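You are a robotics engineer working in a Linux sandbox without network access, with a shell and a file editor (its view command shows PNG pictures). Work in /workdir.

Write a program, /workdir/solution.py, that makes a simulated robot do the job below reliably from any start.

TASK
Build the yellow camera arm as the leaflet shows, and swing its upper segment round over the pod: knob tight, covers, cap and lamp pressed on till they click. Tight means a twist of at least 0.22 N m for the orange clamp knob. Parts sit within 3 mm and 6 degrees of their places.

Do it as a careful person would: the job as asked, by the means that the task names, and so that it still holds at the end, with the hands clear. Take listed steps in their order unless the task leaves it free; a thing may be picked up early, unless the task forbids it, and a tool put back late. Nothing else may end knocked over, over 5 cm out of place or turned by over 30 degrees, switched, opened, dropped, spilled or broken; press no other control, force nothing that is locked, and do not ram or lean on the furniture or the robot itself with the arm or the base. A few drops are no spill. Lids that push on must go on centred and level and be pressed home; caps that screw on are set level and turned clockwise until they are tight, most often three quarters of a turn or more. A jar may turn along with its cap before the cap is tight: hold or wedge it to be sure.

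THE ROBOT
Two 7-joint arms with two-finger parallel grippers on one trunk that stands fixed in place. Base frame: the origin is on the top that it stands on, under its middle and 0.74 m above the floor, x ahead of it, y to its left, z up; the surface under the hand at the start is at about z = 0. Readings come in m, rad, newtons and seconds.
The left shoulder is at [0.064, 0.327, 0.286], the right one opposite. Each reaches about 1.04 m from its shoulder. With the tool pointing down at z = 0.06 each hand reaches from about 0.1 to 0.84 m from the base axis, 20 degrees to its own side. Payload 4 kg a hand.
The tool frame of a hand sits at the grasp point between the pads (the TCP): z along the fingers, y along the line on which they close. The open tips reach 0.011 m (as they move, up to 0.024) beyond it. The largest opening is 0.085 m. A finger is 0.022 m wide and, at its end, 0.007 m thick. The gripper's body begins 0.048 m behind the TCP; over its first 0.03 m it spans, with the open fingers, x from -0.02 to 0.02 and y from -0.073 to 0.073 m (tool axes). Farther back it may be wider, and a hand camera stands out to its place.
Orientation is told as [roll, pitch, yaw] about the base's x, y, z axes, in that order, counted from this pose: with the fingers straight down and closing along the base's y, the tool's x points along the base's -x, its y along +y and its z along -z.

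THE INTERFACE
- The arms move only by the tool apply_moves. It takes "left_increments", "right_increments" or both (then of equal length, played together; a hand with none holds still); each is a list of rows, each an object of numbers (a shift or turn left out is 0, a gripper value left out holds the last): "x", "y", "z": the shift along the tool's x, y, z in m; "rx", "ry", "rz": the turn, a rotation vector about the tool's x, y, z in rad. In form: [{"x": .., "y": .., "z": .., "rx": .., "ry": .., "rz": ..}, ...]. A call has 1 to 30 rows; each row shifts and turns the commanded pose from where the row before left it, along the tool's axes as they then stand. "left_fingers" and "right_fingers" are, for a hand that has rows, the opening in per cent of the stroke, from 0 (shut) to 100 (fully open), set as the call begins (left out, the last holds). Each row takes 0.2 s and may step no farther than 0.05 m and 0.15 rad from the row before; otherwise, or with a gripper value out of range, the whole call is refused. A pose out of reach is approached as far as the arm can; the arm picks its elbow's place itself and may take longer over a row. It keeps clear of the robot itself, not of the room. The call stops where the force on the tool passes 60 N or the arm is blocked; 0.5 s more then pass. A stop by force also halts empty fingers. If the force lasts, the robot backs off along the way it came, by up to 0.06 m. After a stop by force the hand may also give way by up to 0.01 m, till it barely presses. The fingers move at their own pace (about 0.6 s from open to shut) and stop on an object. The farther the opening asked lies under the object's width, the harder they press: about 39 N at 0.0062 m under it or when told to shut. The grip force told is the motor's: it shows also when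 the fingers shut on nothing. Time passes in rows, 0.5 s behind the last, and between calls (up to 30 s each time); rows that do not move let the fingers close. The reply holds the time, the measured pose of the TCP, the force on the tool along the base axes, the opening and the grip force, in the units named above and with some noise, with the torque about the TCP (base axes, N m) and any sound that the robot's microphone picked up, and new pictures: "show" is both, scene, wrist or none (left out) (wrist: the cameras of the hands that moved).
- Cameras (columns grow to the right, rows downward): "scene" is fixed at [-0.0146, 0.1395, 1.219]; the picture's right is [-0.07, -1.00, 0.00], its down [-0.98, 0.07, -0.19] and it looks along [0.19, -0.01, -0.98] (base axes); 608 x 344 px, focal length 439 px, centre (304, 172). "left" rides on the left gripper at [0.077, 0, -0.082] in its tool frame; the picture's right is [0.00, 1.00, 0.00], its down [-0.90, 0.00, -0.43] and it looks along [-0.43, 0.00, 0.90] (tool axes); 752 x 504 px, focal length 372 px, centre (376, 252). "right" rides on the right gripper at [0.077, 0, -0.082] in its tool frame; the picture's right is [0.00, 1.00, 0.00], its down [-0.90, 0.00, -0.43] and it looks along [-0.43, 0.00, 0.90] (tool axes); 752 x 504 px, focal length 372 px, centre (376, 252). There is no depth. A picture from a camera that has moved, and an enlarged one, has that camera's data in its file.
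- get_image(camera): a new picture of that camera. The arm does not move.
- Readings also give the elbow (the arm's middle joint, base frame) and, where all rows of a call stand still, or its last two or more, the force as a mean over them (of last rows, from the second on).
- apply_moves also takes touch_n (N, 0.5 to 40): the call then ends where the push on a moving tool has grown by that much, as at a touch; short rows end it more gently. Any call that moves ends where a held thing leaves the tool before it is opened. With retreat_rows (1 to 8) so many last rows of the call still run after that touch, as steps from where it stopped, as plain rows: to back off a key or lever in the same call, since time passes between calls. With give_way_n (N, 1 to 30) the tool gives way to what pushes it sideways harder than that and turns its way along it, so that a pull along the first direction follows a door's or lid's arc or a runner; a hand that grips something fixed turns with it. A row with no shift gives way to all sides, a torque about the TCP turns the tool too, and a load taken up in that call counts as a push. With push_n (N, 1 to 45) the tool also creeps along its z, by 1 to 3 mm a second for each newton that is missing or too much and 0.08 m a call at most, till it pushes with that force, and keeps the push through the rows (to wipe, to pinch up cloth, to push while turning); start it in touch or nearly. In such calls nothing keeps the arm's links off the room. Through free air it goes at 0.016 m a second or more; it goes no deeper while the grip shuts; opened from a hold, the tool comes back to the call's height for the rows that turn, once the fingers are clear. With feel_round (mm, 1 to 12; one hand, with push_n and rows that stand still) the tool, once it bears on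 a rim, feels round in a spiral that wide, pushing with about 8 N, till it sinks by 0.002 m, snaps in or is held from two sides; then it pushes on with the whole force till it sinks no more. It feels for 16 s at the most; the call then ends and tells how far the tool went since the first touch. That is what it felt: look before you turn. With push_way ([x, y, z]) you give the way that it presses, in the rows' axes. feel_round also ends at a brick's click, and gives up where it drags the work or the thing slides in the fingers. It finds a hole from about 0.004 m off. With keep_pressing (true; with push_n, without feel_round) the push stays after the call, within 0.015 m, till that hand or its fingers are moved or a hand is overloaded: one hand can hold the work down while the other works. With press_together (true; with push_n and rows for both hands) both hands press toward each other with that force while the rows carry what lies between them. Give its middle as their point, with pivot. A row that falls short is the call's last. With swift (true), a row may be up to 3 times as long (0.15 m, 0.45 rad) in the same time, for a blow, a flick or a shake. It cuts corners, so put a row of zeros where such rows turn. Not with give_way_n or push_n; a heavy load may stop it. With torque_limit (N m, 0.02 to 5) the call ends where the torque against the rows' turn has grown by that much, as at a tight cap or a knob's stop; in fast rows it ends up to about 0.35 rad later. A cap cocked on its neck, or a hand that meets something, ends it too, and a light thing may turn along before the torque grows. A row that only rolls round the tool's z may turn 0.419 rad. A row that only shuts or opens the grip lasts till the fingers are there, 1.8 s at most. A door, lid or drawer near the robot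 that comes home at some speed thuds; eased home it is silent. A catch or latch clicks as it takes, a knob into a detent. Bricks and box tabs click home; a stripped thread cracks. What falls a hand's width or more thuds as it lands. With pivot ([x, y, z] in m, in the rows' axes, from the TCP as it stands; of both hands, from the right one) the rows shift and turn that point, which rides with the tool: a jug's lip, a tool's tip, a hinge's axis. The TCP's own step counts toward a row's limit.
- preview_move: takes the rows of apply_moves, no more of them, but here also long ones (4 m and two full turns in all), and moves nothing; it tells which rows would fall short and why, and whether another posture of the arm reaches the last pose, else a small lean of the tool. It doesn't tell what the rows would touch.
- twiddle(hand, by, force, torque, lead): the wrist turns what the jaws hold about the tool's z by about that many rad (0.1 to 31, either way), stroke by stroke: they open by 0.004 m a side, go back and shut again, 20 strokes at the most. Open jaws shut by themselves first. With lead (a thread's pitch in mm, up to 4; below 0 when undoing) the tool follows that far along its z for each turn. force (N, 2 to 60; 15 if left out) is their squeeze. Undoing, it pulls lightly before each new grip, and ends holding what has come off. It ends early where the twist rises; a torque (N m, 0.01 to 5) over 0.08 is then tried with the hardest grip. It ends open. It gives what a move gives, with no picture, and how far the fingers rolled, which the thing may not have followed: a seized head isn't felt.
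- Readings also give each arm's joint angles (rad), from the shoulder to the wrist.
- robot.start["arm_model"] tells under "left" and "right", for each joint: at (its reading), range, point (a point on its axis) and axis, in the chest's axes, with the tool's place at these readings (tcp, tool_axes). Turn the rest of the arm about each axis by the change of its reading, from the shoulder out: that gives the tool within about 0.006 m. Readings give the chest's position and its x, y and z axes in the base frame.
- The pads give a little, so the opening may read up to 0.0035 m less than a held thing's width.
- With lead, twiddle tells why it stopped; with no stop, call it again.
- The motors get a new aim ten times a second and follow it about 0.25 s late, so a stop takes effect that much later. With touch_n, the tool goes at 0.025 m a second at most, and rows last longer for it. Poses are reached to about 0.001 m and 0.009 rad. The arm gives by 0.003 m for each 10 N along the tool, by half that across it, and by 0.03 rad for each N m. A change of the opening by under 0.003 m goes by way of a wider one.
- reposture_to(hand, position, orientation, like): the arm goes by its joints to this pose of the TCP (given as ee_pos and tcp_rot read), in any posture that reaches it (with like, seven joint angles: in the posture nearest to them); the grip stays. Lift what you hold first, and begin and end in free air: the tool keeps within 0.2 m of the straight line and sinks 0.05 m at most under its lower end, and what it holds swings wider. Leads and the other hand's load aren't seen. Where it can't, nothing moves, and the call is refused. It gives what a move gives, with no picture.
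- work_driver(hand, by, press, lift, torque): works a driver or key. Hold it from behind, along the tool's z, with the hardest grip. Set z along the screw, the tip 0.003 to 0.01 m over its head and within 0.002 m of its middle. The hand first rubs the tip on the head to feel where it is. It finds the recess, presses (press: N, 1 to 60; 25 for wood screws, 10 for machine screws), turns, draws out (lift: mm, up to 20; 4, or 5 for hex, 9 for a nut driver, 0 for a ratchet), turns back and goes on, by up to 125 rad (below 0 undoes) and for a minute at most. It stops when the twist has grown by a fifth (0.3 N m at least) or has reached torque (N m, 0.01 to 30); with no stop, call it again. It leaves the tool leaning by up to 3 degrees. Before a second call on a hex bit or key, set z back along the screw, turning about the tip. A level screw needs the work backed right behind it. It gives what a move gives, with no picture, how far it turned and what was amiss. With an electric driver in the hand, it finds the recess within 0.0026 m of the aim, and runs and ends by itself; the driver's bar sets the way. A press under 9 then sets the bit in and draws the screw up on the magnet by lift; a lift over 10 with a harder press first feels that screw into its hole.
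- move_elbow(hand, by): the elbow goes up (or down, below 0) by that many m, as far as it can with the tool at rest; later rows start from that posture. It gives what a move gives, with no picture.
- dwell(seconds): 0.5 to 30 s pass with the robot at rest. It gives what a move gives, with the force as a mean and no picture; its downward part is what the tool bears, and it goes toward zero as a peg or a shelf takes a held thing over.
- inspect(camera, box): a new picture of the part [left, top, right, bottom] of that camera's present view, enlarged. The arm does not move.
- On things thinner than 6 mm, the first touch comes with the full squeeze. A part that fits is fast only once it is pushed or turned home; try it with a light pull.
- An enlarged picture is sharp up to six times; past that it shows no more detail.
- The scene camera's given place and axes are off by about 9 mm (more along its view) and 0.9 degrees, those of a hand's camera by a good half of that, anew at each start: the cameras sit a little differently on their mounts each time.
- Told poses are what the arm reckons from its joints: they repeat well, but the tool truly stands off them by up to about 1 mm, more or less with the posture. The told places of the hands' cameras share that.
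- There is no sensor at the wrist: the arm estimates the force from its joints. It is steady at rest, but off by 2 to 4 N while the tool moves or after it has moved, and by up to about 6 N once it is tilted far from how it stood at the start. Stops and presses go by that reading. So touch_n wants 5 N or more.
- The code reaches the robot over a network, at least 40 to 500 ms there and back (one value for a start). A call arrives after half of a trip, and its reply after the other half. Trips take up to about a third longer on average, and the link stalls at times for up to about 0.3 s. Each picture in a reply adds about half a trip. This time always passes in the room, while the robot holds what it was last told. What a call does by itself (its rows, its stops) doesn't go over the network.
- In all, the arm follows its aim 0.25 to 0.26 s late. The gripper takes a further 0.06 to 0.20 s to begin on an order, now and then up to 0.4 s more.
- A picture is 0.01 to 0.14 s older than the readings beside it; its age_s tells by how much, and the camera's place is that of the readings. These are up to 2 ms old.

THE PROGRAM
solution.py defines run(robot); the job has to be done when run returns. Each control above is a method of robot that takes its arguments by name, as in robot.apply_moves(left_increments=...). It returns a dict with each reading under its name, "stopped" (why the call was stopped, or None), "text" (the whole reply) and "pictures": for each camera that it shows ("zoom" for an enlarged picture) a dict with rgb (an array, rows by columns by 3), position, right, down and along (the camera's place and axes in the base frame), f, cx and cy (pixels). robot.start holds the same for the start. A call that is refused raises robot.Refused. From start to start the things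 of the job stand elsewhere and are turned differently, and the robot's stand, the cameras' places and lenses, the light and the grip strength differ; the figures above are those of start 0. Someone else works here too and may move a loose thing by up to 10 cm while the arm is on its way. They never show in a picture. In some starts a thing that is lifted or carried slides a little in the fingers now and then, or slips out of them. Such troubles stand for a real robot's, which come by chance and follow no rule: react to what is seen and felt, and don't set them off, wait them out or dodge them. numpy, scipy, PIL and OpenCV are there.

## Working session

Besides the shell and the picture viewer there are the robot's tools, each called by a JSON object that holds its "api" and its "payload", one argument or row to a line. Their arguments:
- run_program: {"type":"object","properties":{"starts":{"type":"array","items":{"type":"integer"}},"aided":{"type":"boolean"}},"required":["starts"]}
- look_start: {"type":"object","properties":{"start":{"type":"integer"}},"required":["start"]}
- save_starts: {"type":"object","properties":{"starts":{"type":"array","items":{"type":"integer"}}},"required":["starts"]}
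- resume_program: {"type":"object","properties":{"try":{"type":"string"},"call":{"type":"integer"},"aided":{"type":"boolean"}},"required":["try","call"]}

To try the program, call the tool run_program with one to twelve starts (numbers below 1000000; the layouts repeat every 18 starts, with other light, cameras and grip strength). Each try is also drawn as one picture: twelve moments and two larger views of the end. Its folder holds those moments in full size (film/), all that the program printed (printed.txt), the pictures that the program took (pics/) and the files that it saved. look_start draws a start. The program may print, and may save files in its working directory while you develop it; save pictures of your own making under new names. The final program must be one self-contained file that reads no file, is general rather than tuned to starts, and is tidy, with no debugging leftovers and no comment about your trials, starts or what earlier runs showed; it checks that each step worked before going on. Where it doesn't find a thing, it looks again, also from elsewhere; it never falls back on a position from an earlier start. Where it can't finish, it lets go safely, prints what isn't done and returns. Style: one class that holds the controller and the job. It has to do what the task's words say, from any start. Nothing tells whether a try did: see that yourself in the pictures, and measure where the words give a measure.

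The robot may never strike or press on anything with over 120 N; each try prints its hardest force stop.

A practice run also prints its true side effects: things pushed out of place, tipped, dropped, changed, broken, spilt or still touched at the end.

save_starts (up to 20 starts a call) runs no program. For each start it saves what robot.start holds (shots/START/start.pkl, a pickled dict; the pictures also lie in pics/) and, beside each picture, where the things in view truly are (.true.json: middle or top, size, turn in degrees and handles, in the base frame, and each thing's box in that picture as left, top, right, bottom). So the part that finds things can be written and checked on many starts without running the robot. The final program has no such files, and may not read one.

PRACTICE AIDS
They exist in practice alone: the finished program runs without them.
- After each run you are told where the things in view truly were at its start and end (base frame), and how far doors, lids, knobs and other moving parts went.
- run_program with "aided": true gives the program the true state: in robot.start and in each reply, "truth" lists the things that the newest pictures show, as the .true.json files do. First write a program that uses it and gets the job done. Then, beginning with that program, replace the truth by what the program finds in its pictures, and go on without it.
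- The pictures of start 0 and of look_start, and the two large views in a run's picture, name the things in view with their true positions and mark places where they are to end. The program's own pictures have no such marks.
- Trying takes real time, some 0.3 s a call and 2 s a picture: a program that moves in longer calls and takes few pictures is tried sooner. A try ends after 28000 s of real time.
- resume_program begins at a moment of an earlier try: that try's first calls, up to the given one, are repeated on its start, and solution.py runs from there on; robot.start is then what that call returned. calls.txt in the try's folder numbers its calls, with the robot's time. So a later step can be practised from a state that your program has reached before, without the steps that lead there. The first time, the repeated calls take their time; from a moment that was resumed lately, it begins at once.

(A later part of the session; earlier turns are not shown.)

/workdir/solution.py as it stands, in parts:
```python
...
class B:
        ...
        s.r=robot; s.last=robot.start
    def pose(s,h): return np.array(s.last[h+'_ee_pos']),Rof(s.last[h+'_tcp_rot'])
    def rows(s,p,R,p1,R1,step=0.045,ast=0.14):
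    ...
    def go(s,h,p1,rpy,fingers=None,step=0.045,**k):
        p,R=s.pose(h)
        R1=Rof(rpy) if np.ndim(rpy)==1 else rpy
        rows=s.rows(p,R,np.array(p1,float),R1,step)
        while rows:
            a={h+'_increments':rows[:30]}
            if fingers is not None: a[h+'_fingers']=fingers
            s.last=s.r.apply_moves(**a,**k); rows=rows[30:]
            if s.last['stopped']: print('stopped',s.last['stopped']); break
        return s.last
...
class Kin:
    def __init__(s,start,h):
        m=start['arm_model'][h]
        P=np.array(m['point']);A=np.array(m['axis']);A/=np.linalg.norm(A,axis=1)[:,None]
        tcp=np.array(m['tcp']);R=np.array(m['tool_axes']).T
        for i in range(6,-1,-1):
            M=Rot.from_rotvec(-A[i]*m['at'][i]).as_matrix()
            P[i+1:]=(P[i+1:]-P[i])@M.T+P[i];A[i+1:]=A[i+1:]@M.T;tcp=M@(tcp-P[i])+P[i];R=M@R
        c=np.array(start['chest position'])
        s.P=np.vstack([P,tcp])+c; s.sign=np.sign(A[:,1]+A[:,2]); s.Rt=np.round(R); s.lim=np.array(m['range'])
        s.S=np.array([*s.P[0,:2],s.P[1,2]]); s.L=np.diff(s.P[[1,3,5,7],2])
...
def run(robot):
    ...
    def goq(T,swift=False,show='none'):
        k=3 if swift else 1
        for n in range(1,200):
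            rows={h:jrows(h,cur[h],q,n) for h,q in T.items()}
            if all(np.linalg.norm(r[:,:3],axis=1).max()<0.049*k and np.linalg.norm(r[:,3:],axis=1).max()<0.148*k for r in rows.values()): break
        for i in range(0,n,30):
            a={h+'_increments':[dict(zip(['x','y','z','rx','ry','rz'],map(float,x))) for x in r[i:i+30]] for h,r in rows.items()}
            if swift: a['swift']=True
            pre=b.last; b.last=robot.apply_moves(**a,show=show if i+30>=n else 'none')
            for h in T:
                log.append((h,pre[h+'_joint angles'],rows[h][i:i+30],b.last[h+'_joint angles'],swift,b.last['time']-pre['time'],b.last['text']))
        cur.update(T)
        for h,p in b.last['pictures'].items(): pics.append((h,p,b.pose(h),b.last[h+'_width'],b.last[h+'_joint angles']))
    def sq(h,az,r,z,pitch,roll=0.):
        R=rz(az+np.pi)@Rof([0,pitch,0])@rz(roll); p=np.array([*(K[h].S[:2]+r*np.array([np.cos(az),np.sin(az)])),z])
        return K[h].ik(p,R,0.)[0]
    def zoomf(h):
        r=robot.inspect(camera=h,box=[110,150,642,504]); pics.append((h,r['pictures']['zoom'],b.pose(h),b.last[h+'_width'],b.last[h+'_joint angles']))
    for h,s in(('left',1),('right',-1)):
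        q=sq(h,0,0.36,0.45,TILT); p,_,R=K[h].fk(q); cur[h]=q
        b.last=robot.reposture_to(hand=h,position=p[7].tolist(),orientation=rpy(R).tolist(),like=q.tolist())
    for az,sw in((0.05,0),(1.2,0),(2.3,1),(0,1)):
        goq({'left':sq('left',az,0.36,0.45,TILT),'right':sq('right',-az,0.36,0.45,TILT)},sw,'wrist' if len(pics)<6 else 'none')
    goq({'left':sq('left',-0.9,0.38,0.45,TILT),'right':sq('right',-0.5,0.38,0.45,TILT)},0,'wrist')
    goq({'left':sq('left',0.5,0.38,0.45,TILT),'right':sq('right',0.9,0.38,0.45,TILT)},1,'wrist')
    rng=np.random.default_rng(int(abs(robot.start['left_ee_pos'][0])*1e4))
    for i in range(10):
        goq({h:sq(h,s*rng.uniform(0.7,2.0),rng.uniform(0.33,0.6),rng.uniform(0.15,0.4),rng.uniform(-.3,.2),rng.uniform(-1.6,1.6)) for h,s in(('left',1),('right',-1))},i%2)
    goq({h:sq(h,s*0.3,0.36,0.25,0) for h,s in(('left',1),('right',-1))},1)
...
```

View /workdir/dev/t.png

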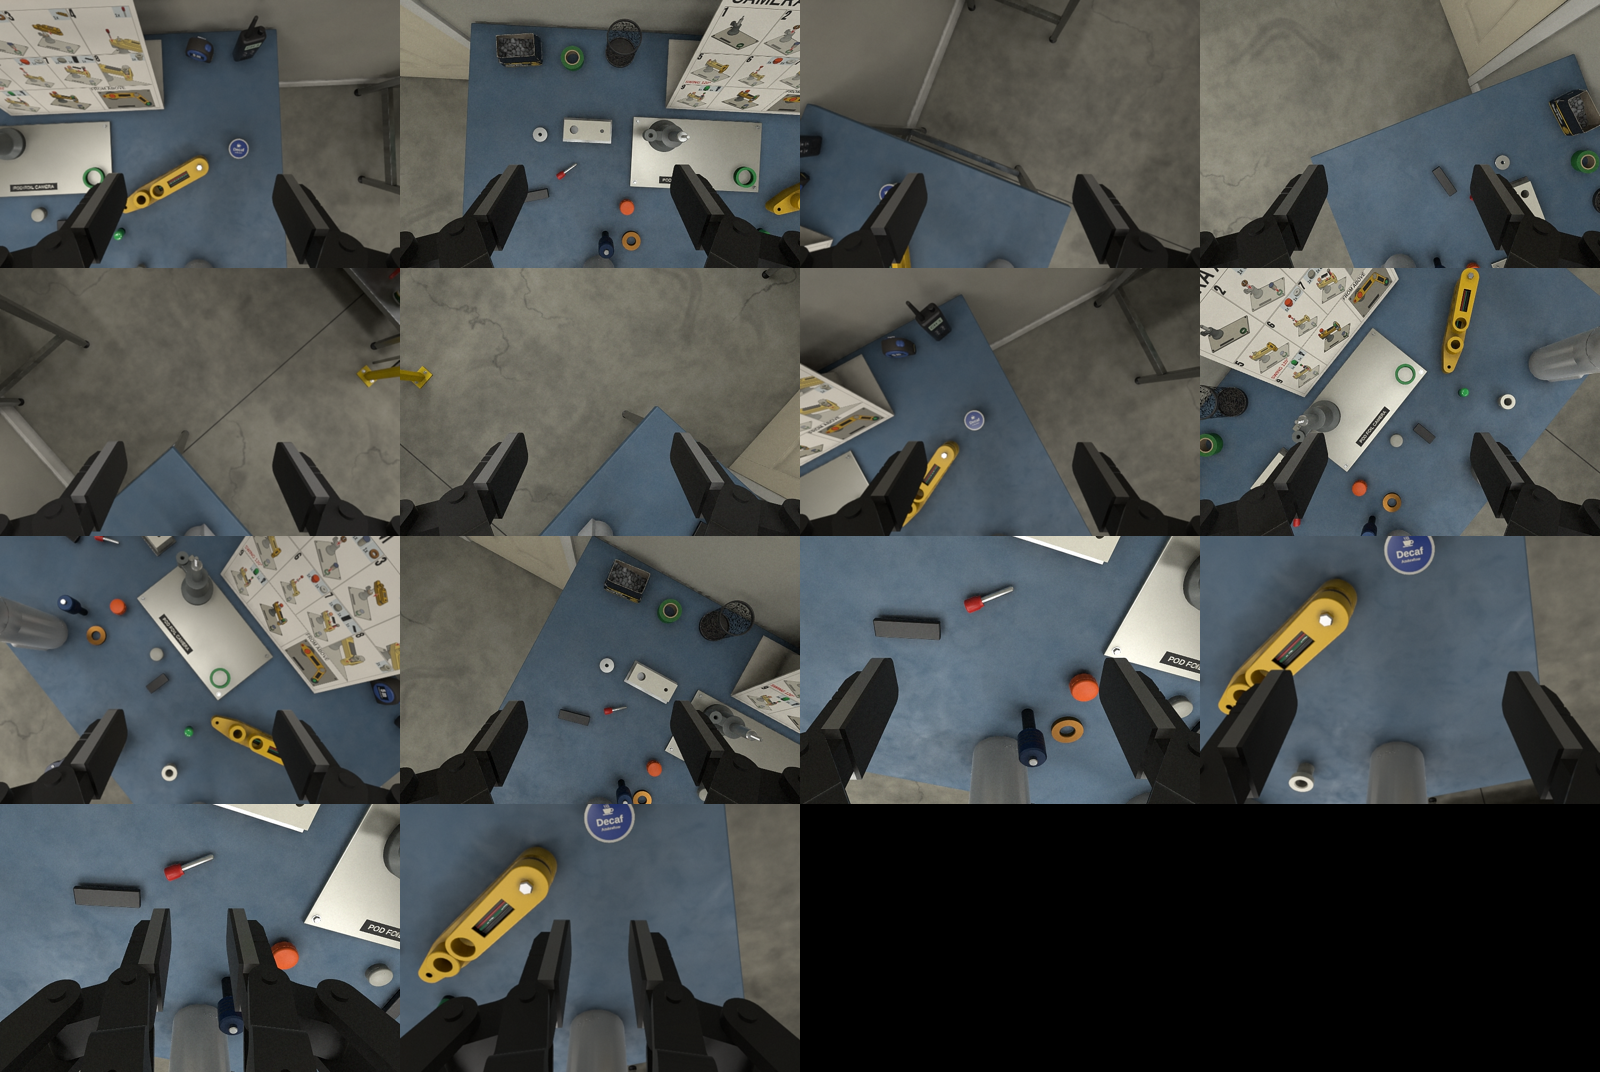

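```bash
mkdir -p /workdir/dev/src && cd /workdir/dev/src && cat > 10_head.py <<'E'
"""Builds the yellow camera arm of the leaflet with two arms and their hand cameras.

Poses are 4 x 4 matrices; shapes are written in mm and kept in m. The rig is the base plate with its
post: its frame stands on the bench under the post, x away from the label and y towards the lug.
"""
from types import SimpleNamespace as Record

import cv2
import numpy as np
from scipy.sparse.csgraph import dijkstra
from scipy.spatial.transform import Rotation

MM = 0.001
DEG = np.pi / 180
inv = np.linalg.inv
norm = np.linalg.norm


def shift(x=0.0, y=0.0, z=0.0):
    offset = np.stack(np.broadcast_arrays(x, y, z), -1)
    pose = np.tile(np.eye(4), offset.shape[:-1] + (1, 1))
    pose[..., :3, 3] = offset
    return pose


def turn(axis, angle):
    i, j = {'x': (1, 2), 'y': (2, 0), 'z': (0, 1)}[axis]
    pose = np.tile(np.eye(4), np.shape(angle) + (1, 1))
    pose[..., i, i] = pose[..., j, j] = np.cos(angle)
    pose[..., j, i] = np.sin(angle)
    pose[..., i, j] = -np.sin(angle)
    return pose


def motion(step):
    """The pose for a shift and a rotation vector."""
    step = np.asarray(step, float)
    pose = shift(*np.moveaxis(step[..., :3], -1, 0))
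    pose[..., :3, :3] = Rotation.from_rotvec(step[..., 3:]).as_matrix()
    return pose


def step_of(pose):
    """The shift and the rotation vector of a pose."""
    return np.concatenate([pose[..., :3, 3], Rotation.from_matrix(pose[..., :3, :3]).as_rotvec()], -1)


def carry(pose, points):
    return points @ np.swapaxes(pose[..., :3, :3], -1, -2) + pose[..., None, :3, 3]


def heading(vector):
    return np.arctan2(vector[..., 1], vector[..., 0])


def fingertip(width):
    """How far the fingertips reach beyond the TCP at this opening."""
    return np.sqrt(0.0575 ** 2 - (width / 2 - 0.0055) ** 2) - 0.033


def solid(profile, at=(0, 0), core=(0, 0), hollow=False):
    """A profile of (radius, height) pairs swept round a rectangle of half sides `core`."""
    profile = np.reshape(profile, (-1, 2)) * MM
    return Record(profile=profile, at=np.array([*at, 0]) * MM, core=np.array(core) * MM, hollow=hollow,
                  radius=profile[:, 0].max(), low=profile[:, 1].min(), high=profile[:, 1].max())


def block(radius, low, high, **where):
    return solid((0, low, radius, low, radius, high, 0, high), **where)


DOWN = turn('x', np.pi)
FULLY_OPEN = 0.085
LENS = shift(0.077, 0, -0.082) @ turn('y', -25.5 * DEG)

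# Balls (x, y, z, radius) round the gripper: those of a finger count from its tip's inner edge.
FINGER_BALLS = MM * np.array([
    (7.5, 3.5, -3.5, 3.5), (2.5, 3.5, -3.5, 3.5), (4.5, 7, -12, 7), (4.5, 7, -21, 7), (4.5, 7, -31, 7),
    (5, 16, -42, 9), (13, 8, -45, 7), (7, 26, -51, 9), (7, 26, -64, 11)])
HAND_BALLS = MM * np.array([
    (0, 0, -69, 21), (0, 28, -72, 22), (0, -28, -72, 22), (0, 55, -76, 19), (0, -55, -76, 19),
    (0, 0, -112, 43), (0, 0, -150, 49), (84, 0, -100, 23), (55, 0, -115, 22), (60, 25, -155, 30),
    (60, -25, -155, 30), (-40, 0, -102, 26)])
# Balls along the arm: from joint, to joint, share of the way, radius with a margin.
LINK_BALLS = np.array([
    (1, 3, 0.45, 0.065), (1, 3, 0.62, 0.065), (1, 3, 0.8, 0.07), (3, 5, 0, 0.09), (3, 5, 0.25, 0.07),
    (3, 5, 0.5, 0.06), (3, 5, 0.75, 0.065), (5, 7, 0, 0.075), (5, 7, 0.18, 0.062), (5, 7, 0.35, 0.055)])
# The robot's camera mast as rods: one end, other end, radius.
MAST = (((0, 0, 0), (0, 0, 0.045), 0.058), ((0, 0, 0), (0, 0, 0.12), 0.028),
        ((-0.125, 0, 0.1), (0.095, 0, 0.1), 0.027), ((0, 0, 0.1), (-0.19, 0, 0.78), 0.028),
        ((-0.19, 0, 0.75), (-0.15, 0, 1.05), 0.07))
E
cat > 20_shapes.py <<'E'

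SHAPES = {
    'rig': [block(1, 0, 6, at=(-45, -105), core=(94, 157)), block(42, 6, 22), block(27, 22, 85), block(12, 85, 143),
            block(4, 143, 170), block(13, 65, 90, at=(0, 40), core=(0, 15)), block(27, 6, 20, at=(-97, -216))],
    'ring': [block(25, 0, 8)], 'washer': [block(18.5, 0, 8)], 'pod': [block(25, 0, 45)], 'sleeve': [block(19.5, 0, 30)],
    'camera': [block(19, 0, 88)], 'knob': [block(19.5, 0, 27)], 'cap': [block(18, 0, 15)], 'lamp': [block(12, 0, 26)],
    'long': [block(1, 0, 13, core=(42, 12))], 'short': [block(1, 0, 13, core=(30, 12))], 'pin': [block(9, 0, 64)],
    'arm': [block(25, 0, 50, core=(107, 0))], 'holder': [block(1, 0, 26, core=(67, 33))],
}
E
cat > 30_motion.py <<'E'


class CameraArmBuilder:
    """The controller of both arms, their eyes, and the job."""

    def __init__(self, robot):
        self.robot = robot
        self.arms = [self.describe_arm(side) for side in ('left', 'right')]
        self.poses = {}
        self.clutter = None
        self.random = np.random.default_rng(0)
        self.note(robot.start)

    # ---- Talking to the robot

    def note(self, reply):
        for arm in self.arms:
            arm.q = np.array(reply[arm.side + '_joint angles'])
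            arm.width = reply[arm.side + '_width']
            arm.pose = shift(*reply[arm.side + '_ee_pos'])
            arm.pose[:3, :3] = Rotation.from_euler('xyz', reply[arm.side + '_tcp_rot']).as_matrix() * (-1, 1, -1)
        return reply

    def call(self, control, **arguments):
        return self.note(getattr(self.robot, control)(**arguments))

    def play(self, arm, steps, opening=None, **options):
        """Plays rows of six numbers; ends early where the robot stops a call."""
        rows = [dict(zip(('x', 'y', 'z', 'rx', 'ry', 'rz'), map(float, step))) for step in steps]
        if opening is not None:
            options[arm.side + '_fingers'] = float(np.clip(100 * opening / FULLY_OPEN, 0, 100))
        for first in range(0, len(rows), 30):
            reply = self.call('apply_moves', **{arm.side + '_increments': rows[first:first + 30]}, **options)
            if reply['stopped']:
                break
        return reply

    def glide(self, arm, *targets, pace=0.04, **options):
        """Moves the tool along straight lines through these poses, by at most `pace` a row."""
        poses = [arm.pose]
        for target in targets:
            step = step_of(inv(poses[-1]) @ target)
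            count = int(max(norm(step[:3]) / pace, norm(step[3:]) / 0.14)) + 1
            poses += list(poses[-1] @ motion(np.arange(1, count + 1)[:, None] / count * step))
        poses = np.array(poses)
        return self.play(arm, step_of(inv(poses[:-1]) @ poses[1:]), **options)

    # ---- Kinematics

    def describe_arm(self, side):
        """Turns the robot's arm model back to zero joint angles, where the arm stands straight up."""
        model = self.robot.start['arm_model'][side]
        points, axes = np.array(model['point'] + [model['tcp']]), np.array(model['axis'])
        tool = np.eye(4)
        tool[:3, :3] = np.transpose(model['tool_axes'])
        for i in reversed(range(7)):
            back = Rotation.from_rotvec(-model['at'][i] * axes[i] / norm(axes[i])).as_matrix()
            points[i:] = (points[i:] - points[i]) @ back.T + points[i]
            axes[i:] = axes[i:] @ back.T
            tool[:3, :3] = back @ tool[:3, :3]
        points += self.robot.start['chest position']
        return Record(side=side, base=points[0], links=shift(*np.diff(points, axis=0).T), tool=np.round(tool),
                      sign=np.sign(axes[:, 1] + axes[:, 2]), limits=np.array(model['range']),
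                      shoulder=np.array([*points[0, :2], points[1, 2]]), lengths=np.diff(points[1::2, 2]),
                      lens_error=np.eye(4), held=None, hold=None)

    @staticmethod
    def forward(arm, q):
        """The tool's pose, the joints' places with the TCP, and the joints' axes."""
        frame = shift(*arm.base)
        places, axes = [], []
        for i in range(7):
            frame = frame @ turn('zy'[i % 2], q[..., i] * arm.sign[i])
            places.append(frame[..., :3, 3])
            axes.append(frame[..., :3, 2 - i % 2] * arm.sign[i])
            frame = frame @ arm.links[i]
        return frame @ arm.tool, np.stack(places + [frame[..., :3, 3]], -2), np.stack(axes, -2)

    def approach(self, arm, q, target, rounds, free=1.0):
        """Least joint motion towards a pose, which is also how the robot follows rows."""
        for _ in range(rounds):
            pose, places, axes = self.forward(arm, q)
            jacobian = np.concatenate([np.cross(axes, places[..., 7:, :] - places[..., :7, :]), axes], -1) * free
            twist = np.cross(pose[..., :3, :3], target[..., :3, :3], axis=-2).sum(-1) / 2
            error = np.concatenate([target[..., :3, 3] - pose[..., :3, 3], twist], -1)
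            normal = np.swapaxes(jacobian, -1, -2) @ jacobian + 1e-5 * np.eye(6)
            q = q + (jacobian @ np.linalg.solve(normal, error[..., None]))[..., 0]
        return q

    def inverse(self, arm, targets):
        """Joint angles with the elbow up for many tool poses, and how far they stay from the limits."""
        upper, fore, hand = arm.lengths
        wrist = targets[:, :3, 3] - hand * targets[:, :3, 2] - arm.shoulder
        span = norm(wrist, axis=1)
        elbow = np.arccos(np.clip((span ** 2 - upper ** 2 - fore ** 2) / (2 * upper * fore), -1, 0.999))
        lean = np.arccos(wrist[:, 2] / span) - np.arctan2(fore * np.sin(elbow), upper + fore * np.cos(elbow))
        rest = inv(turn('z', heading(wrist)) @ turn('y', lean + elbow)) @ targets @ inv(arm.tool)
        side = np.where(rest[:, 0, 2] < 0, -1, 1)
        q = np.stack([heading(wrist), lean, 0 * lean, elbow, np.arctan2(side * rest[:, 1, 2], side * rest[:, 0, 2]),
                      side * np.arccos(np.clip(rest[:, 2, 2], -1, 1)),
                      np.arctan2(side * rest[:, 2, 1], -side * rest[:, 2, 0])], -1) * arm.sign
        q = self.approach(arm, q, targets, 3, free=(np.arange(7) != 2)[:, None])
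        missed = norm(self.forward(arm, q)[0] - targets, axis=(1, 2)) > 0.003
        return q, np.where(missed, -1, self.slack(arm, q))

    @staticmethod
    def slack(arm, q):
        """The least angle to a joint limit, a stretched elbow or a straight wrist."""
        limits = np.minimum(q - arm.limits[:, 0], arm.limits[:, 1] - q).min(-1)
        return np.minimum(limits, np.minimum(q[..., 3] - 0.3, abs(q[..., 5]) - 0.25))

    # ---- Keeping clear of things

    @staticmethod
    def rod(one, other, radius):
        along = np.subtract(other, one)
        pose = shift(*np.add(one, other) / 2) @ turn('z', heading(along)) @ turn('y', np.arccos(along[2] / norm(along)))
        return pose, (0, 0, radius, norm(along) / 2)

    def obstacles(self, arm, skip, with_other):
        """Everything in the way as prisms: a pose, and half sides of the core, radius and half height."""
        prisms = [self.rod(*piece) for piece in MAST]
        for each in self.arms:
            foot = each.shoulder * (1, 1, 0)
            extra = 0.0 if each is arm else 0.01
            prisms += [self.rod(foot, each.shoulder, 0.055 + extra),
                       self.rod(each.shoulder - (0, 0, 0.055), each.shoulder + (0, 0, 0.06), 0.085 + extra)]
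            if each is not arm and with_other:
                pose, places, _ = self.forward(each, each.q)
                prisms += [self.rod(places[i], places[i + 2], 0.07) for i in (1, 3)]
                prisms += [self.rod(places[i] - (0, 0, 0.08), places[i] + (0, 0, 0.08), 0.085) for i in (3, 5)]
                prisms.append((pose @ shift(0.025, 0, -0.14), (0.02, 0.01, 0.07, 0.17)))
        for name, pose in self.poses.items():
            if name not in skip and name != arm.held:
                prisms += [(pose @ shift(*s.at[:2], (s.low + s.high) / 2), (*s.core, s.radius, (s.high - s.low) / 2))
                           for s in SHAPES[name] if not s.hollow]
        return inv([pose for pose, _ in prisms]).astype('f4'), np.array([size for _, size in prisms], 'f4')

    @staticmethod
    def hand_balls(width):
        finger = FINGER_BALLS + (0, width / 2, fingertip(width), 0)
        return np.vstack([finger * (x, y, 1, 1) for x in (1, -1) for y in (1, -1)] + [HAND_BALLS])

    @staticmethod
    def load_balls(name, hold):
        """Balls round a held part, in the tool's frame."""
        balls = []
        for s in SHAPES[name]:
            along = np.linspace(-s.core[0], s.core[0], 1 + int(s.core[0] / 0.015))
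            radius = max(s.radius + s.core[1], min((s.high - s.low) / 2, 0.012))
            heights = np.unique(np.clip([s.low + radius / 2, s.high - radius / 2], s.low, s.high))
            balls += [(*carry(hold, s.at + (x, 0, z))[0], radius) for x in along for z in heights if not s.hollow]
        return np.array(balls)

    def room_distance(self, points):
        """Distance to the bench, the wall behind it, and the leaflet and other things that stand about."""
        distance = points[..., 2]
        if 'rig' not in self.poses:
            return distance - 0.27
        depth = (points - self.poses['rig'][:3, 3]) @ self.poses['rig'][:3, 0]
        behind = np.maximum((distance - 1.4 * (depth - 0.055)) / 1.72, distance - 0.275)
        if self.clutter is not None:
            behind = np.maximum(behind, self.on_map(self.clutter, points))
        return np.minimum(np.minimum(distance, behind), 0.285 - depth)

    def clearance(self, arm, q, width, load=None, skip=(), with_other=True):
        """The least distance of arm, hand and load from everything else, for many postures."""
        pose, places, _ = self.forward(arm, q)
        balls = self.hand_balls(width) if load is None else np.vstack([self.hand_balls(width), load])
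        one, other, share = LINK_BALLS[:, 0].astype(int), LINK_BALLS[:, 1].astype(int), LINK_BALLS[:, 2:3]
        centres = np.concatenate([carry(pose, balls[:, :3]), places[:, one] * (1 - share) + places[:, other] * share], 1)
        frames, sizes = self.obstacles(arm, skip, with_other)
        points = centres.astype('f4')
        x, y, z = (abs(points @ frames[:, i, :3].T + frames[:, i, 3]) for i in range(3))
        radial = np.sqrt(np.maximum(x - sizes[:, 0], 0) ** 2 + np.maximum(y - sizes[:, 1], 0) ** 2) - sizes[:, 2]
        things = np.sqrt((np.maximum(radial, 0) ** 2 + np.maximum(z - sizes[:, 3], 0) ** 2).min(-1))
        radii = np.concatenate([balls[:, 3], LINK_BALLS[:, 3]])
        return (np.minimum(things, self.room_distance(centres)) - radii).min(-1)

    # ---- Travelling

    def path_is_free(self, arm, path, margin=0.02):
        """Whether a row of postures keeps its margin; near tight ends it only has to gain room."""
        load = self.load_balls(arm.held, arm.hold) if arm.held else None
        clear = self.clearance(arm, path, arm.width, load)
        tool = self.forward(arm, path)[0][:, :3, 3]
        first, last = (clear[end] + 0.15 * norm(tool - tool[end], axis=1) - 0.003 for end in (0, -1))
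        return np.all(clear >= np.minimum(margin, np.minimum(first, last)))

    def line(self, arm, one, other):
        """Postures on the straight line between two, a row apart."""
        poses = self.forward(arm, np.linspace(one, other, 9))[0]
        steps = step_of(inv(poses[:-1]) @ poses[1:])
        count = 8 * max(norm(steps[:, :3], axis=1).max() / 0.042, norm(steps[:, 3:], axis=1).max() / 0.135)
        return np.linspace(one, other, int(count) + 2)

    @staticmethod
    def tucked(azimuth, roll, lean=-0.1):
        """A posture with the hand drawn in and up, pointing down."""
        return np.array([azimuth, lean, 0, 1.7, 0, np.pi - 1.7 - lean, roll])

    def route(self, arm, goal):
        """The shortest free chain of straight joint moves, over lifted and drawn-in postures."""
        ends = np.array([arm.q, goal])
        lifted, slack = self.inverse(arm, (shift(z=[[0.05], [0.11], [0.19]]) @ self.forward(arm, ends)[0]).reshape(-1, 4, 4))
        nodes = [*ends, *lifted[slack > 0]]
        for q in ends:
            nodes += [q + share * (self.tucked(q[0], q[6]) - q) for share in (0.3, 0.6, 1)]
        for extra in (0, 25, 50):
            nodes += [self.tucked(self.random.uniform(ends[:, 0].min() - 0.5, ends[:, 0].max() + 0.5),
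                                  self.random.uniform(-2.5, 2.5), self.random.uniform(-0.6, 0.3)) for _ in range(extra)]
            clear = self.clearance(arm, np.array(nodes), arm.width) > 0.015
            nodes = nodes[:2] + [q for q, free in zip(nodes[2:], clear[2:]) if free and self.slack(arm, q) > -0.2]
            cost = norm(np.array(nodes)[:, None] - nodes, axis=2) + 0.3
            free = {}
            while len(free) < 150:
                previous = dijkstra(cost, indices=1, return_predecessors=True)[1]
                if previous[0] < 0:
                    break
                chain = [0]
                while chain[-1] != 1:
                    chain.append(previous[chain[-1]])
                for leg in zip(chain, chain[1:]):
                    if leg not in free:
                        free[leg] = self.path_is_free(arm, self.line(arm, nodes[leg[0]], nodes[leg[1]]))
                    if not free[leg]:
                        cost[leg] = cost[leg[::-1]] = 0
                        break
                else:
                    return [nodes[i] for i in chain[1:]]
        return None

    def follow(self, arm, goal):
        """One straight joint move: by rows where the elbow won't wander, else joint by joint."""
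        path = self.line(arm, arm.q, goal)
        poses = self.forward(arm, path)[0]
        expected = [arm.q]
        for pose in poses[1:]:
            expected.append(self.approach(arm, expected[-1], pose, 2))
        expected = np.array(expected)
        rows_work = self.slack(arm, expected).min() > 0.02 and self.path_is_free(arm, expected, 0.015)
        drift = abs(expected[-1] - goal).max()
        if not rows_work or drift > 0.45 or self.slack(arm, expected[-1]) < min(0.25, self.slack(arm, goal) - 0.03):
            pieces = int(norm(np.diff(poses[:, :3, 3], axis=0), axis=1).sum() / 0.6) + 1
            try:
                for q in np.linspace(arm.q, goal, pieces + 1)[1:]:
                    pose = self.forward(arm, q)[0]
                    angles = Rotation.from_matrix(pose[:3, :3] * (-1, 1, -1)).as_euler('xyz')
                    reply = self.call('reposture_to', hand=arm.side, position=pose[:3, 3].tolist(),
                                      orientation=angles.tolist(), like=q.tolist())
                    if reply['stopped']:
                        break
                return reply
            except self.robot.Refused:
                if not rows_work:
                    raise RuntimeError('the robot refuses the way') from None
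                poses = self.forward(arm, self.line(arm, arm.q, goal))[0]
        return self.glide(arm, *poses[1:], pace=0.048)

    def other(self, arm):
        return self.arms[arm is self.arms[0]]

    def park(self, arm, away_from):
        """Draws an arm in and turns it away from these postures of the other one."""
        worker, now = self.other(arm), arm.q
        options = np.array([self.tucked(azimuth, roll, lean) for azimuth in np.arange(-2.7, 2.8, 0.3)
                            for lean in (-0.1, -0.45) for roll in {np.clip(now[6], -2.4, 2.4), 0}])
        options = options[self.clearance(arm, options, arm.width) > 0.03]
        costs = norm(options - now, axis=1)
        for i in np.argsort(costs):
            if costs[i] > costs.min():
                break
            arm.q = options[i]
            room = self.clearance(worker, away_from, worker.width) - np.minimum(
                self.clearance(worker, away_from, worker.width, with_other=False), 0.08)
            costs[i] += 100 * max(0, -room.min())
        arm.q = now
        for q in self.route(arm, options[costs.argmin()]) or []:
            self.follow(arm, q)

    def travel(self, arm, goal, then=()):
        """Takes an arm to a posture; the other makes room for that and for the postures `then`."""
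        needed = np.array([*np.linspace(arm.q, goal, 6)[1:], *then])
        alone = np.minimum(self.clearance(arm, needed, arm.width, with_other=False), 0.04)
        if np.any(self.clearance(arm, needed, arm.width) < alone):
            self.park(self.other(arm), needed)
        chain = self.route(arm, goal)
        if chain is None:
            raise RuntimeError(f'no free way for the {arm.side} arm')
        for q in chain:
            reply = self.follow(arm, q)
            if reply['stopped'] or norm(arm.pose - self.forward(arm, q)[0]) > 0.06:
                raise RuntimeError(f'the {arm.side} arm was held up on its way')
E
cd /workdir && cat > dev/build.py <<'E'
"""build.py [devfile]: joins dev/src/*.py (and a dev tail) into solution.py; the plain join goes to dev/core.py"""
import glob,sys
src=''.join(open(f).read() for f in sorted(glob.glob('/workdir/dev/src/*.py')))
open('/workdir/dev/core.py','w').write(src)
if len(sys.argv)>1 and sys.argv[1]=='core': sys.exit()
tail=''.join('\n\n'+open(f).read() for f in sys.argv[1:])
open('/workdir/solution.py','w').write(src+tail)
E
cat > dev/common.py <<'E'
import pickle, time, os
from PIL import Image
NAMES={'bronze thrust ring':'ring','yellow jointed arm':'arm','red locating pin':'pin','test pod':'pod','thick washer':'washer','nylon sleeve':'sleeve','round camera':'camera','orange clamp knob':'knob','long cable cover':'long','short cable cover':'short','grey elbow cap':'cap','green signal lamp':'lamp','parts holder':'holder'}
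class Dev(CameraArmBuilder):
    """Logs calls, keeps pictures."""
    def log(self,*a):
        with open('log.txt','a') as f: print('%6.1f'%getattr(self,'now',0),*a,file=f)
    def call(self,control,**k):
        self.ncall=getattr(self,'ncall',0)+1
        try: r=super().call(control,**k)
        except self.robot.Refused as e:
            self.log('REFUSED',control,str(e)[:300]); raise
        self.now=r['time']; self.last=r
        side=k.get('hand') or ('left' if 'left_increments' in k else 'right')
        arm=self.arms[side=='right']
        known=('time','left_','right_','chest','left joints','right joints')
        extra=[l for l in r['text'].split('\n') if l and not l.startswith(known)]
        opts={a:(len(b) if a.endswith('increments') else np.round(b,3).tolist() if not isinstance(b,(str,bool)) else b) for a,b in k.items() if a not in('like','position','orientation','hand')}
        self.log(' ',control[:5],side[0],' '.join('%s=%s'%(a.replace(side+'_','')[:9],b) for a,b in opts.items()),'p',np.round(arm.pose[:3,3]*1000,1).tolist(),'w%.1f'%(arm.width*1000),'g%.0f'%r[side+'_gripper_force'],'F',r[side+'_ft_force'],'q3 %.2f'%arm.q[2],'STOP' if r['stopped'] else '',' | '.join(e[:260] for e in extra if not e.startswith(('pic','Pic','scene','truth'))))
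        return r
    def keep(self,pic,name,**more):
        pickle.dump(dict(pic,**more),open(name+'.pkl','wb'))
    def truth_poses(self,truth):
        for t in truth:
            if t['name'] in NAMES:
                n=NAMES[t['name']]
                self.poses[n]=shift(*t['centre'])@turn('z',t['yaw']*DEG)@turn('y',t['tilt']*DEG)@shift(z=-t['size'][2]/2)
E
cat > dev/t_data.py <<'E'
def cam_of(pic):
    T=shift(*pic['position']); T[:3,:3]=np.transpose([pic['right'],pic['down'],pic['along']]); return T
class Data(Dev):
    def view(self,arm,P,dist,beta,yaws,name,half=0.04,off=0.0):
        T=shift(*P)@turn('z',np.array(yaws))@DOWN@turn('y',(beta-25.5)*DEG)@turn('y',off*DEG)@shift(z=-dist)@turn('y',-off*DEG)@inv(LENS)
        q,sl=self.inverse(arm,T); cl=self.clearance(arm,q,arm.width,with_other=False)
        cost=norm(q-arm.q,axis=1)+1000*((sl<0.1)|(cl<0.012))
        if cost.min()>500: self.log('no view',name); return
        try: self.travel(arm,q[cost.argmin()])
        except RuntimeError as e: self.log('fail',name,e); return
        self.call('dwell',seconds=0.5)
        pic=self.robot.get_image(camera=arm.side)['pictures'][arm.side]
        self.keep(pic,name+'_w',tool=arm.pose,width=arm.width,q=arm.q)
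        c=carry(inv(cam_of(pic)),np.array(P))[0]; u,v=pic['cx']+pic['f']*c[0]/c[2],pic['cy']+pic['f']*c[1]/c[2]
        hh=max(42,half*pic['f']/c[2]); w=hh*752/504; u=np.clip(u,w,752-w); v=np.clip(v,hh,504-hh)
        z=self.robot.inspect(camera=arm.side,box=[int(u-w),int(v-hh),int(u+w),int(v+hh)])['pictures']['zoom']
        self.keep(z,name,tool=arm.pose,width=arm.width,q=arm.q)
    def fingers(self,arm):
        for w in (0.085,0.06,0.04,0.022,0.0,0.04,0.085):
            self.play(arm,[np.zeros(6)],opening=w); self.call('dwell',seconds=0.5)
            hw=max(110,int(w*1600+130)); 
            z=self.robot.inspect(camera=arm.side,box=[376-hw,max(0,min(250,504-int(hw*1.34))),376+hw,min(504,250+int(hw*1.34))])['pictures']['zoom']
            self.k=getattr(self,'k',0)+1
            self.keep(z,'fing_%s_%02d'%(arm.side[0],self.k),tool=arm.pose,width=arm.width,q=arm.q)
def run(robot):
    b=Data(robot); b.truth_poses(robot.start['truth']); b.poses['rig']=shift(0.455,0.165,0)
    L,R=b.arms
    for a in (L,R): b.travel(a,b.tucked(0,1.5))
    sides=robot.start['time']==0 and abs(robot.start['pictures']['scene']['position'][2]-1.219)<0.002
    seat=(0.355,-0.055,0.015)
    if sides:
        al=np.arange(0,360,10)*DEG
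        for a,names in((R,['pod','sleeve','lamp','short','cap']),(L,['knob','ring','camera','long','washer','pin'])):
            for n in names:
                if n not in b.poses: continue
                P=carry(b.poses[n],np.array([0,0,SHAPES[n][0].high/2]))[0]
                for arm in (a,b.other(a)):
                    b.view(arm,P,0.2,-38,al,'side_'+n,half=0.055 if n in('camera','long') else 0.035,off=-14)
                    if os.path.exists('side_'+n+'.pkl'): break
        b.view(L,(0.455,0.185,0.1),0.22,-55,[-0.3,0,0.3],'side_post',half=0.09,off=-8)
        b.view(R,seat,0.2,-40,al,'side_seat',half=0.035,off=-12)
        return
    for a in (L,R):
        b.view(a,seat,0.3,25,np.arange(0,360,20)*DEG,'cal_%s_0'%a.side[0])
        b.fingers(a)
        for i,(d,be,yaw) in enumerate([(0.2,0,0),(0.2,0,70),(0.2,0,140),(0.2,0,210),(0.2,0,280),(0.35,25,300),(0.35,25,200),(0.3,50,100),(0.3,50,0),(0.2,-15,-60)]):
            P=seat if i<5 or i==9 else (0.4,0.05,0.03)
            b.view(a,P,d,be,np.array([0,15,-15])*DEG+yaw*DEG,'cal_%s_%d'%(a.side[0],i+1),half=0.04 if P is seat else 0.15)
    # how calls chain
    a=R; b.travel(a,b.inverse(a,(shift(0.35,-0.3,0.2)@DOWN)[None])[0][0])
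    for i in range(4): b.play(a,[[0,0,0.0,0,0,0]])
    for i in range(4): b.play(a,[[0.0004,0,0.0,0,0,0]])
    T=shift(0.4,-0.25,0.15)@DOWN
    for i in range(3): b.glide(a,T); b.log(np.round(step_of(inv(T)@a.pose)*1000,1))
    b.call('move_elbow',hand='right',by=-0.03); b.call('move_elbow',hand='right',by=0.2)
E
python3 dev/build.py dev/common.py dev/t_data.py && cat > dev/fake.py <<'E'
import pickle,json,glob,numpy as np,sys,time
sys.path.insert(0,'/workdir'); sys.path.insert(0,'/workdir/dev')
class Fake:
    class Refused(Exception): pass
    def __init__(s,i):
        s.start=pickle.load(open(f'/workdir/shots/{i}/start.pkl','rb'))
        d={}
        for f in glob.glob(f'/workdir/shots/{i}/pics/*.true.json'):
            for t in json.load(open(f))['things']: d[t['name']]=t
        s.start['truth']=list(d.values())
E
cd /tmp && python3 - <<'E'
import sys; sys.path.insert(0,'/workdir/dev')
from fake import *
from solution import *
np.set_printoptions(precision=3,suppress=True,linewidth=150)
r=Fake(0); b=Data(r); b.truth_poses(r.start['truth']); b.poses['rig']=shift(0.455,0.165,0)
L,R=b.arms
print(b.forward(L,L.q)[0]-L.pose, L.sign)
T=shift(0.355,-0.055,0.1)@turn('z',np.arange(0,360,45)*DEG)@DOWN@turn('y',0.3)
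t=time.time(); q,s=b.inverse(R,T); print(q,s,b.clearance(R,q,0.05),time.time()-t)
t=time.time(); print(b.route(L,b.tucked(0,1.5)),b.route(R,q[0]),time.time()-t)
print(b.forward(L,b.tucked(0,0))[0])
q=np.tile(q,(40,1)); t=time.time(); b.clearance(R,q,0.05); print(time.time()-t)
E
```

```text
[[-0.     0.002 -0.001 -0.   ]
 [ 0.002  0.     0.     0.   ]
 [ 0.001  0.    -0.     0.   ]
 [ 0.     0.     0.     0.   ]] [-1.  1.  1.  1.  1.  1.  1.]
[[ 0.929  0.445  0.     2.159  0.612  0.425 -1.476]
 [ 0.735  0.401  0.     2.252 -0.079  0.189  0.126]
 [ 0.552  0.453  0.     2.143 -0.606  0.458  1.554]
 [ 0.525  0.558  0.     1.919 -0.415  0.788  2.143]
 [ 0.615  0.651  0.     1.719 -0.2    1.029  2.652]
 [ 0.754  0.685  0.     1.643  0.01   1.113 -3.116]
 [ 0.89   0.644  0.     1.732  0.221  1.012 -2.601]
 [ 0.971  0.548  0.     1.94   0.435  0.76  -2.09 ]] [ 0.175 -0.061  0.208  0.538  0.402 -0.062  0.453  0.51 ] [0.046 0.049 0.045 0.037 0.03  0.028 0.031 0.038] 0.002738475799560547
[array([ 0.   , -0.1  ,  0.   ,  1.7  ,  0.   ,  1.542,  1.5  ])] [array([ 0.929,  0.445,  0.   ,  2.159,  0.612,  0.425, -1.476])] 0.011290550231933594
[[ 1.     0.     0.     0.332]
 [ 0.    -1.     0.     0.329]
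 [ 0.     0.    -1.     0.386]
 [ 0.     0.     0.     1.   ]]
0.02033233642578125
```

{"api": "run_program", "payload": {
  "starts": [0,18,36],
  "aided": true
}}

```text
start 0: the program ran to its end; ended at 77 s after 62 calls; force stops 0; side effects: none; picture: runs/010_start0/film.png
truly, at the start (base frame, m): bronze thrust ring middle [0.153, 0.243, 0.004], turned 167.0 degrees; yellow jointed arm middle [0.322, -0.25, 0.025], turned -63.0 degrees; red locating pin middle [0.341, 0.431, 0.007], turned -141.0 degrees; test pod middle [0.412, -0.449, 0.022], turned -97.0 degrees; thick washer middle [0.437, 0.51, 0.004], turned -132.0 degrees; nylon sleeve middle [0.086, -0.172, 0.015], turned 97.0 degrees; round camera middle [0.166, 0.317, 0.044], turned 138.0 degrees; orange clamp knob middle [0.251, 0.262, 0.014], turned 94.0 degrees; long cable cover middle [0.267, 0.521, 0.007], turned -76.0 degrees; short cable cover middle [0.205, 0.036, 0.007], turned -1.0 degrees; grey elbow cap middle [0.253, 0.099, 0.008], turned -119.0 degrees; green signal lamp middle [0.191, -0.121, 0.013], turned 177.0 degrees; parts holder middle [0.455, 0.38, 0.013], turned -90.0 degrees; pen pot middle [0.675, 0.3, 0.049], turned -90.0 degrees; leaflet middle [0.624, -0.045, 0.133], turned -90.0 degrees; insulating tape middle [0.65, 0.43, 0.01], turned -90.0 degrees
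truly, at the end (base frame, m): bronze thrust ring middle [0.153, 0.243, 0.004], turned 167.0 degrees; yellow jointed arm middle [0.322, -0.25, 0.025], turned -63.0 degrees; red locating pin middle [0.341, 0.431, 0.007], turned -141.0 degrees; test pod middle [0.412, -0.449, 0.022], turned -97.0 degrees; thick washer middle [0.437, 0.51, 0.004], turned -132.0 degrees; nylon sleeve middle [0.086, -0.172, 0.015], turned 97.0 degrees; round camera middle [0.166, 0.317, 0.044], turned 138.0 degrees; orange clamp knob middle [0.251, 0.262, 0.014], turned 94.0 degrees; long cable cover middle [0.267, 0.521, 0.007], turned -76.0 degrees; short cable cover middle [0.205, 0.036, 0.007], turned -1.0 degrees; grey elbow cap middle [0.253, 0.099, 0.008], turned -119.0 degrees; green signal lamp middle [0.191, -0.121, 0.013], turned 177.0 degrees; parts holder middle [0.455, 0.38, 0.013], turned -90.0 degrees; camera arm upper segment middle [0.351, -0.307, 0.049], turned to 0.0 degrees (shut 0.0, open 120.0); leaflet middle [0.624, -0.045, 0.133], turned -90.0 degrees; insulating tape middle [0.65, 0.43, 0.01], turned -90.0 degrees
truly, parts that move: camera arm upper segment turns from 0 (shut) to 120 (open) degrees: 0 at the start, 0 to 0 on the way, 0 at the end

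start 18: the program ran to its end; ended at 249 s after 147 calls; force stops 0; side effects: none; picture: runs/010_start18/film.png
truly, at the start (base frame, m): bronze thrust ring middle [0.153, 0.243, 0.004], turned 167.0 degrees; yellow jointed arm middle [0.322, -0.25, 0.025], turned -63.0 degrees; red locating pin middle [0.341, 0.431, 0.007], turned -141.0 degrees; test pod middle [0.412, -0.449, 0.022], turned -97.0 degrees; thick washer middle [0.437, 0.51, 0.004], turned -132.0 degrees; nylon sleeve middle [0.086, -0.172, 0.015], turned 97.0 degrees; round camera middle [0.166, 0.317, 0.044], turned 138.0 degrees; orange clamp knob middle [0.251, 0.262, 0.014], turned 94.0 degrees; long cable cover middle [0.267, 0.521, 0.007], turned -76.0 degrees; short cable cover middle [0.205, 0.036, 0.007], turned -1.0 degrees; grey elbow cap middle [0.253, 0.099, 0.008], turned -119.0 degrees; camera arm upper segment middle [0.351, -0.307, 0.049], turned to 0.0 degrees (shut 0.0, open 120.0); leaflet middle [0.624, -0.045, 0.133], turned -90.0 degrees; parts holder middle [0.455, 0.38, 0.013], turned -90.0 degrees
truly, at the end (base frame, m): bronze thrust ring middle [0.153, 0.243, 0.004], turned 167.0 degrees; yellow jointed arm middle [0.322, -0.25, 0.025], turned -63.0 degrees; red locating pin middle [0.341, 0.431, 0.007], turned -141.0 degrees; test pod middle [0.412, -0.449, 0.022], turned -97.0 degrees; thick washer middle [0.437, 0.51, 0.004], turned -132.0 degrees; nylon sleeve middle [0.086, -0.172, 0.015], turned 97.0 degrees; round camera middle [0.166, 0.317, 0.044], turned 138.0 degrees; orange clamp knob middle [0.251, 0.262, 0.014], turned 94.0 degrees; long cable cover middle [0.267, 0.521, 0.007], turned -76.0 degrees; short cable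 cover middle [0.205, 0.036, 0.007], turned -1.0 degrees; grey elbow cap middle [0.253, 0.099, 0.008], turned -119.0 degrees; green signal lamp middle [0.191, -0.121, 0.013], turned 177.0 degrees; camera arm upper segment middle [0.351, -0.307, 0.049], turned to 0.0 degrees (shut 0.0, open 120.0); leaflet middle [0.624, -0.045, 0.133], turned -90.0 degrees; tape measure middle [0.675, -0.36, 0.033], turned -110.0 degrees; two-way radio middle [0.67, -0.48, 0.093], turned -78.0 degrees
truly, parts that move: camera arm upper segment turns from 0 (shut) to 120 (open) degrees: 0 at the start, 0 to 0 on the way, 0 at the end

start 36: the program ran to its end; ended at 226 s after 147 calls; force stops 0; side effects: none; picture: runs/010_start36/film.png
truly, at the start (base frame, m): bronze thrust ring middle [0.153, 0.243, 0.004], turned 167.0 degrees; yellow jointed arm middle [0.322, -0.25, 0.025], turned -63.0 degrees; red locating pin middle [0.341, 0.431, 0.007], turned -141.0 degrees; test pod middle [0.412, -0.449, 0.022], turned -97.0 degrees; thick washer middle [0.437, 0.51, 0.004], turned -132.0 degrees; nylon sleeve middle [0.086, -0.172, 0.015], turned 97.0 degrees; round camera middle [0.166, 0.316, 0.044], turned 138.0 degrees; orange clamp knob middle [0.251, 0.262, 0.014], turned 94.0 degrees; long cable cover middle [0.267, 0.521, 0.007], turned -76.0 degrees; short cable cover middle [0.205, 0.036, 0.007], turned -1.0 degrees; grey elbow cap middle [0.253, 0.099, 0.008], turned -119.0 degrees; green signal lamp middle [0.191, -0.121, 0.013], turned 177.0 degrees; parts holder middle [0.455, 0.38, 0.013], turned -90.0 degrees; pen pot middle [0.675, 0.3, 0.049], turned -90.0 degrees; camera arm upper segment middle [0.351, -0.307, 0.049],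 turned to 0.0 degrees (shut 0.0, open 120.0); insulating tape middle [0.65, 0.43, 0.01], turned -90.0 degrees
truly, at the end (base frame, m): bronze thrust ring middle [0.153, 0.243, 0.004], turned 167.0 degrees; yellow jointed arm middle [0.322, -0.25, 0.025], turned -63.0 degrees; red locating pin middle [0.341, 0.431, 0.007], turned -141.0 degrees; test pod middle [0.412, -0.449, 0.022], turned -97.0 degrees; thick washer middle [0.437, 0.51, 0.004], turned -132.0 degrees; nylon sleeve middle [0.086, -0.172, 0.015], turned 97.0 degrees; round camera middle [0.166, 0.316, 0.044], turned 138.0 degrees; orange clamp knob middle [0.251, 0.262, 0.014], turned 94.0 degrees; short cable cover middle [0.205, 0.036, 0.007], turned -1.0 degrees; grey elbow cap middle [0.253, 0.099, 0.008], turned -119.0 degrees; green signal lamp middle [0.191, -0.121, 0.013], turned 177.0 degrees; camera arm upper segment middle [0.351, -0.307, 0.049], turned to 0.0 degrees (shut 0.0, open 120.0); leaflet middle [0.624, -0.045, 0.133], turned -90.0 degrees; tape measure middle [0.675, -0.36, 0.033], turned -110.0 degrees
truly, parts that move: camera arm upper segment turns from 0 (shut) to 120 (open) degrees: 0 at the start, 0 to 0 on the way, 0 at the end
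```

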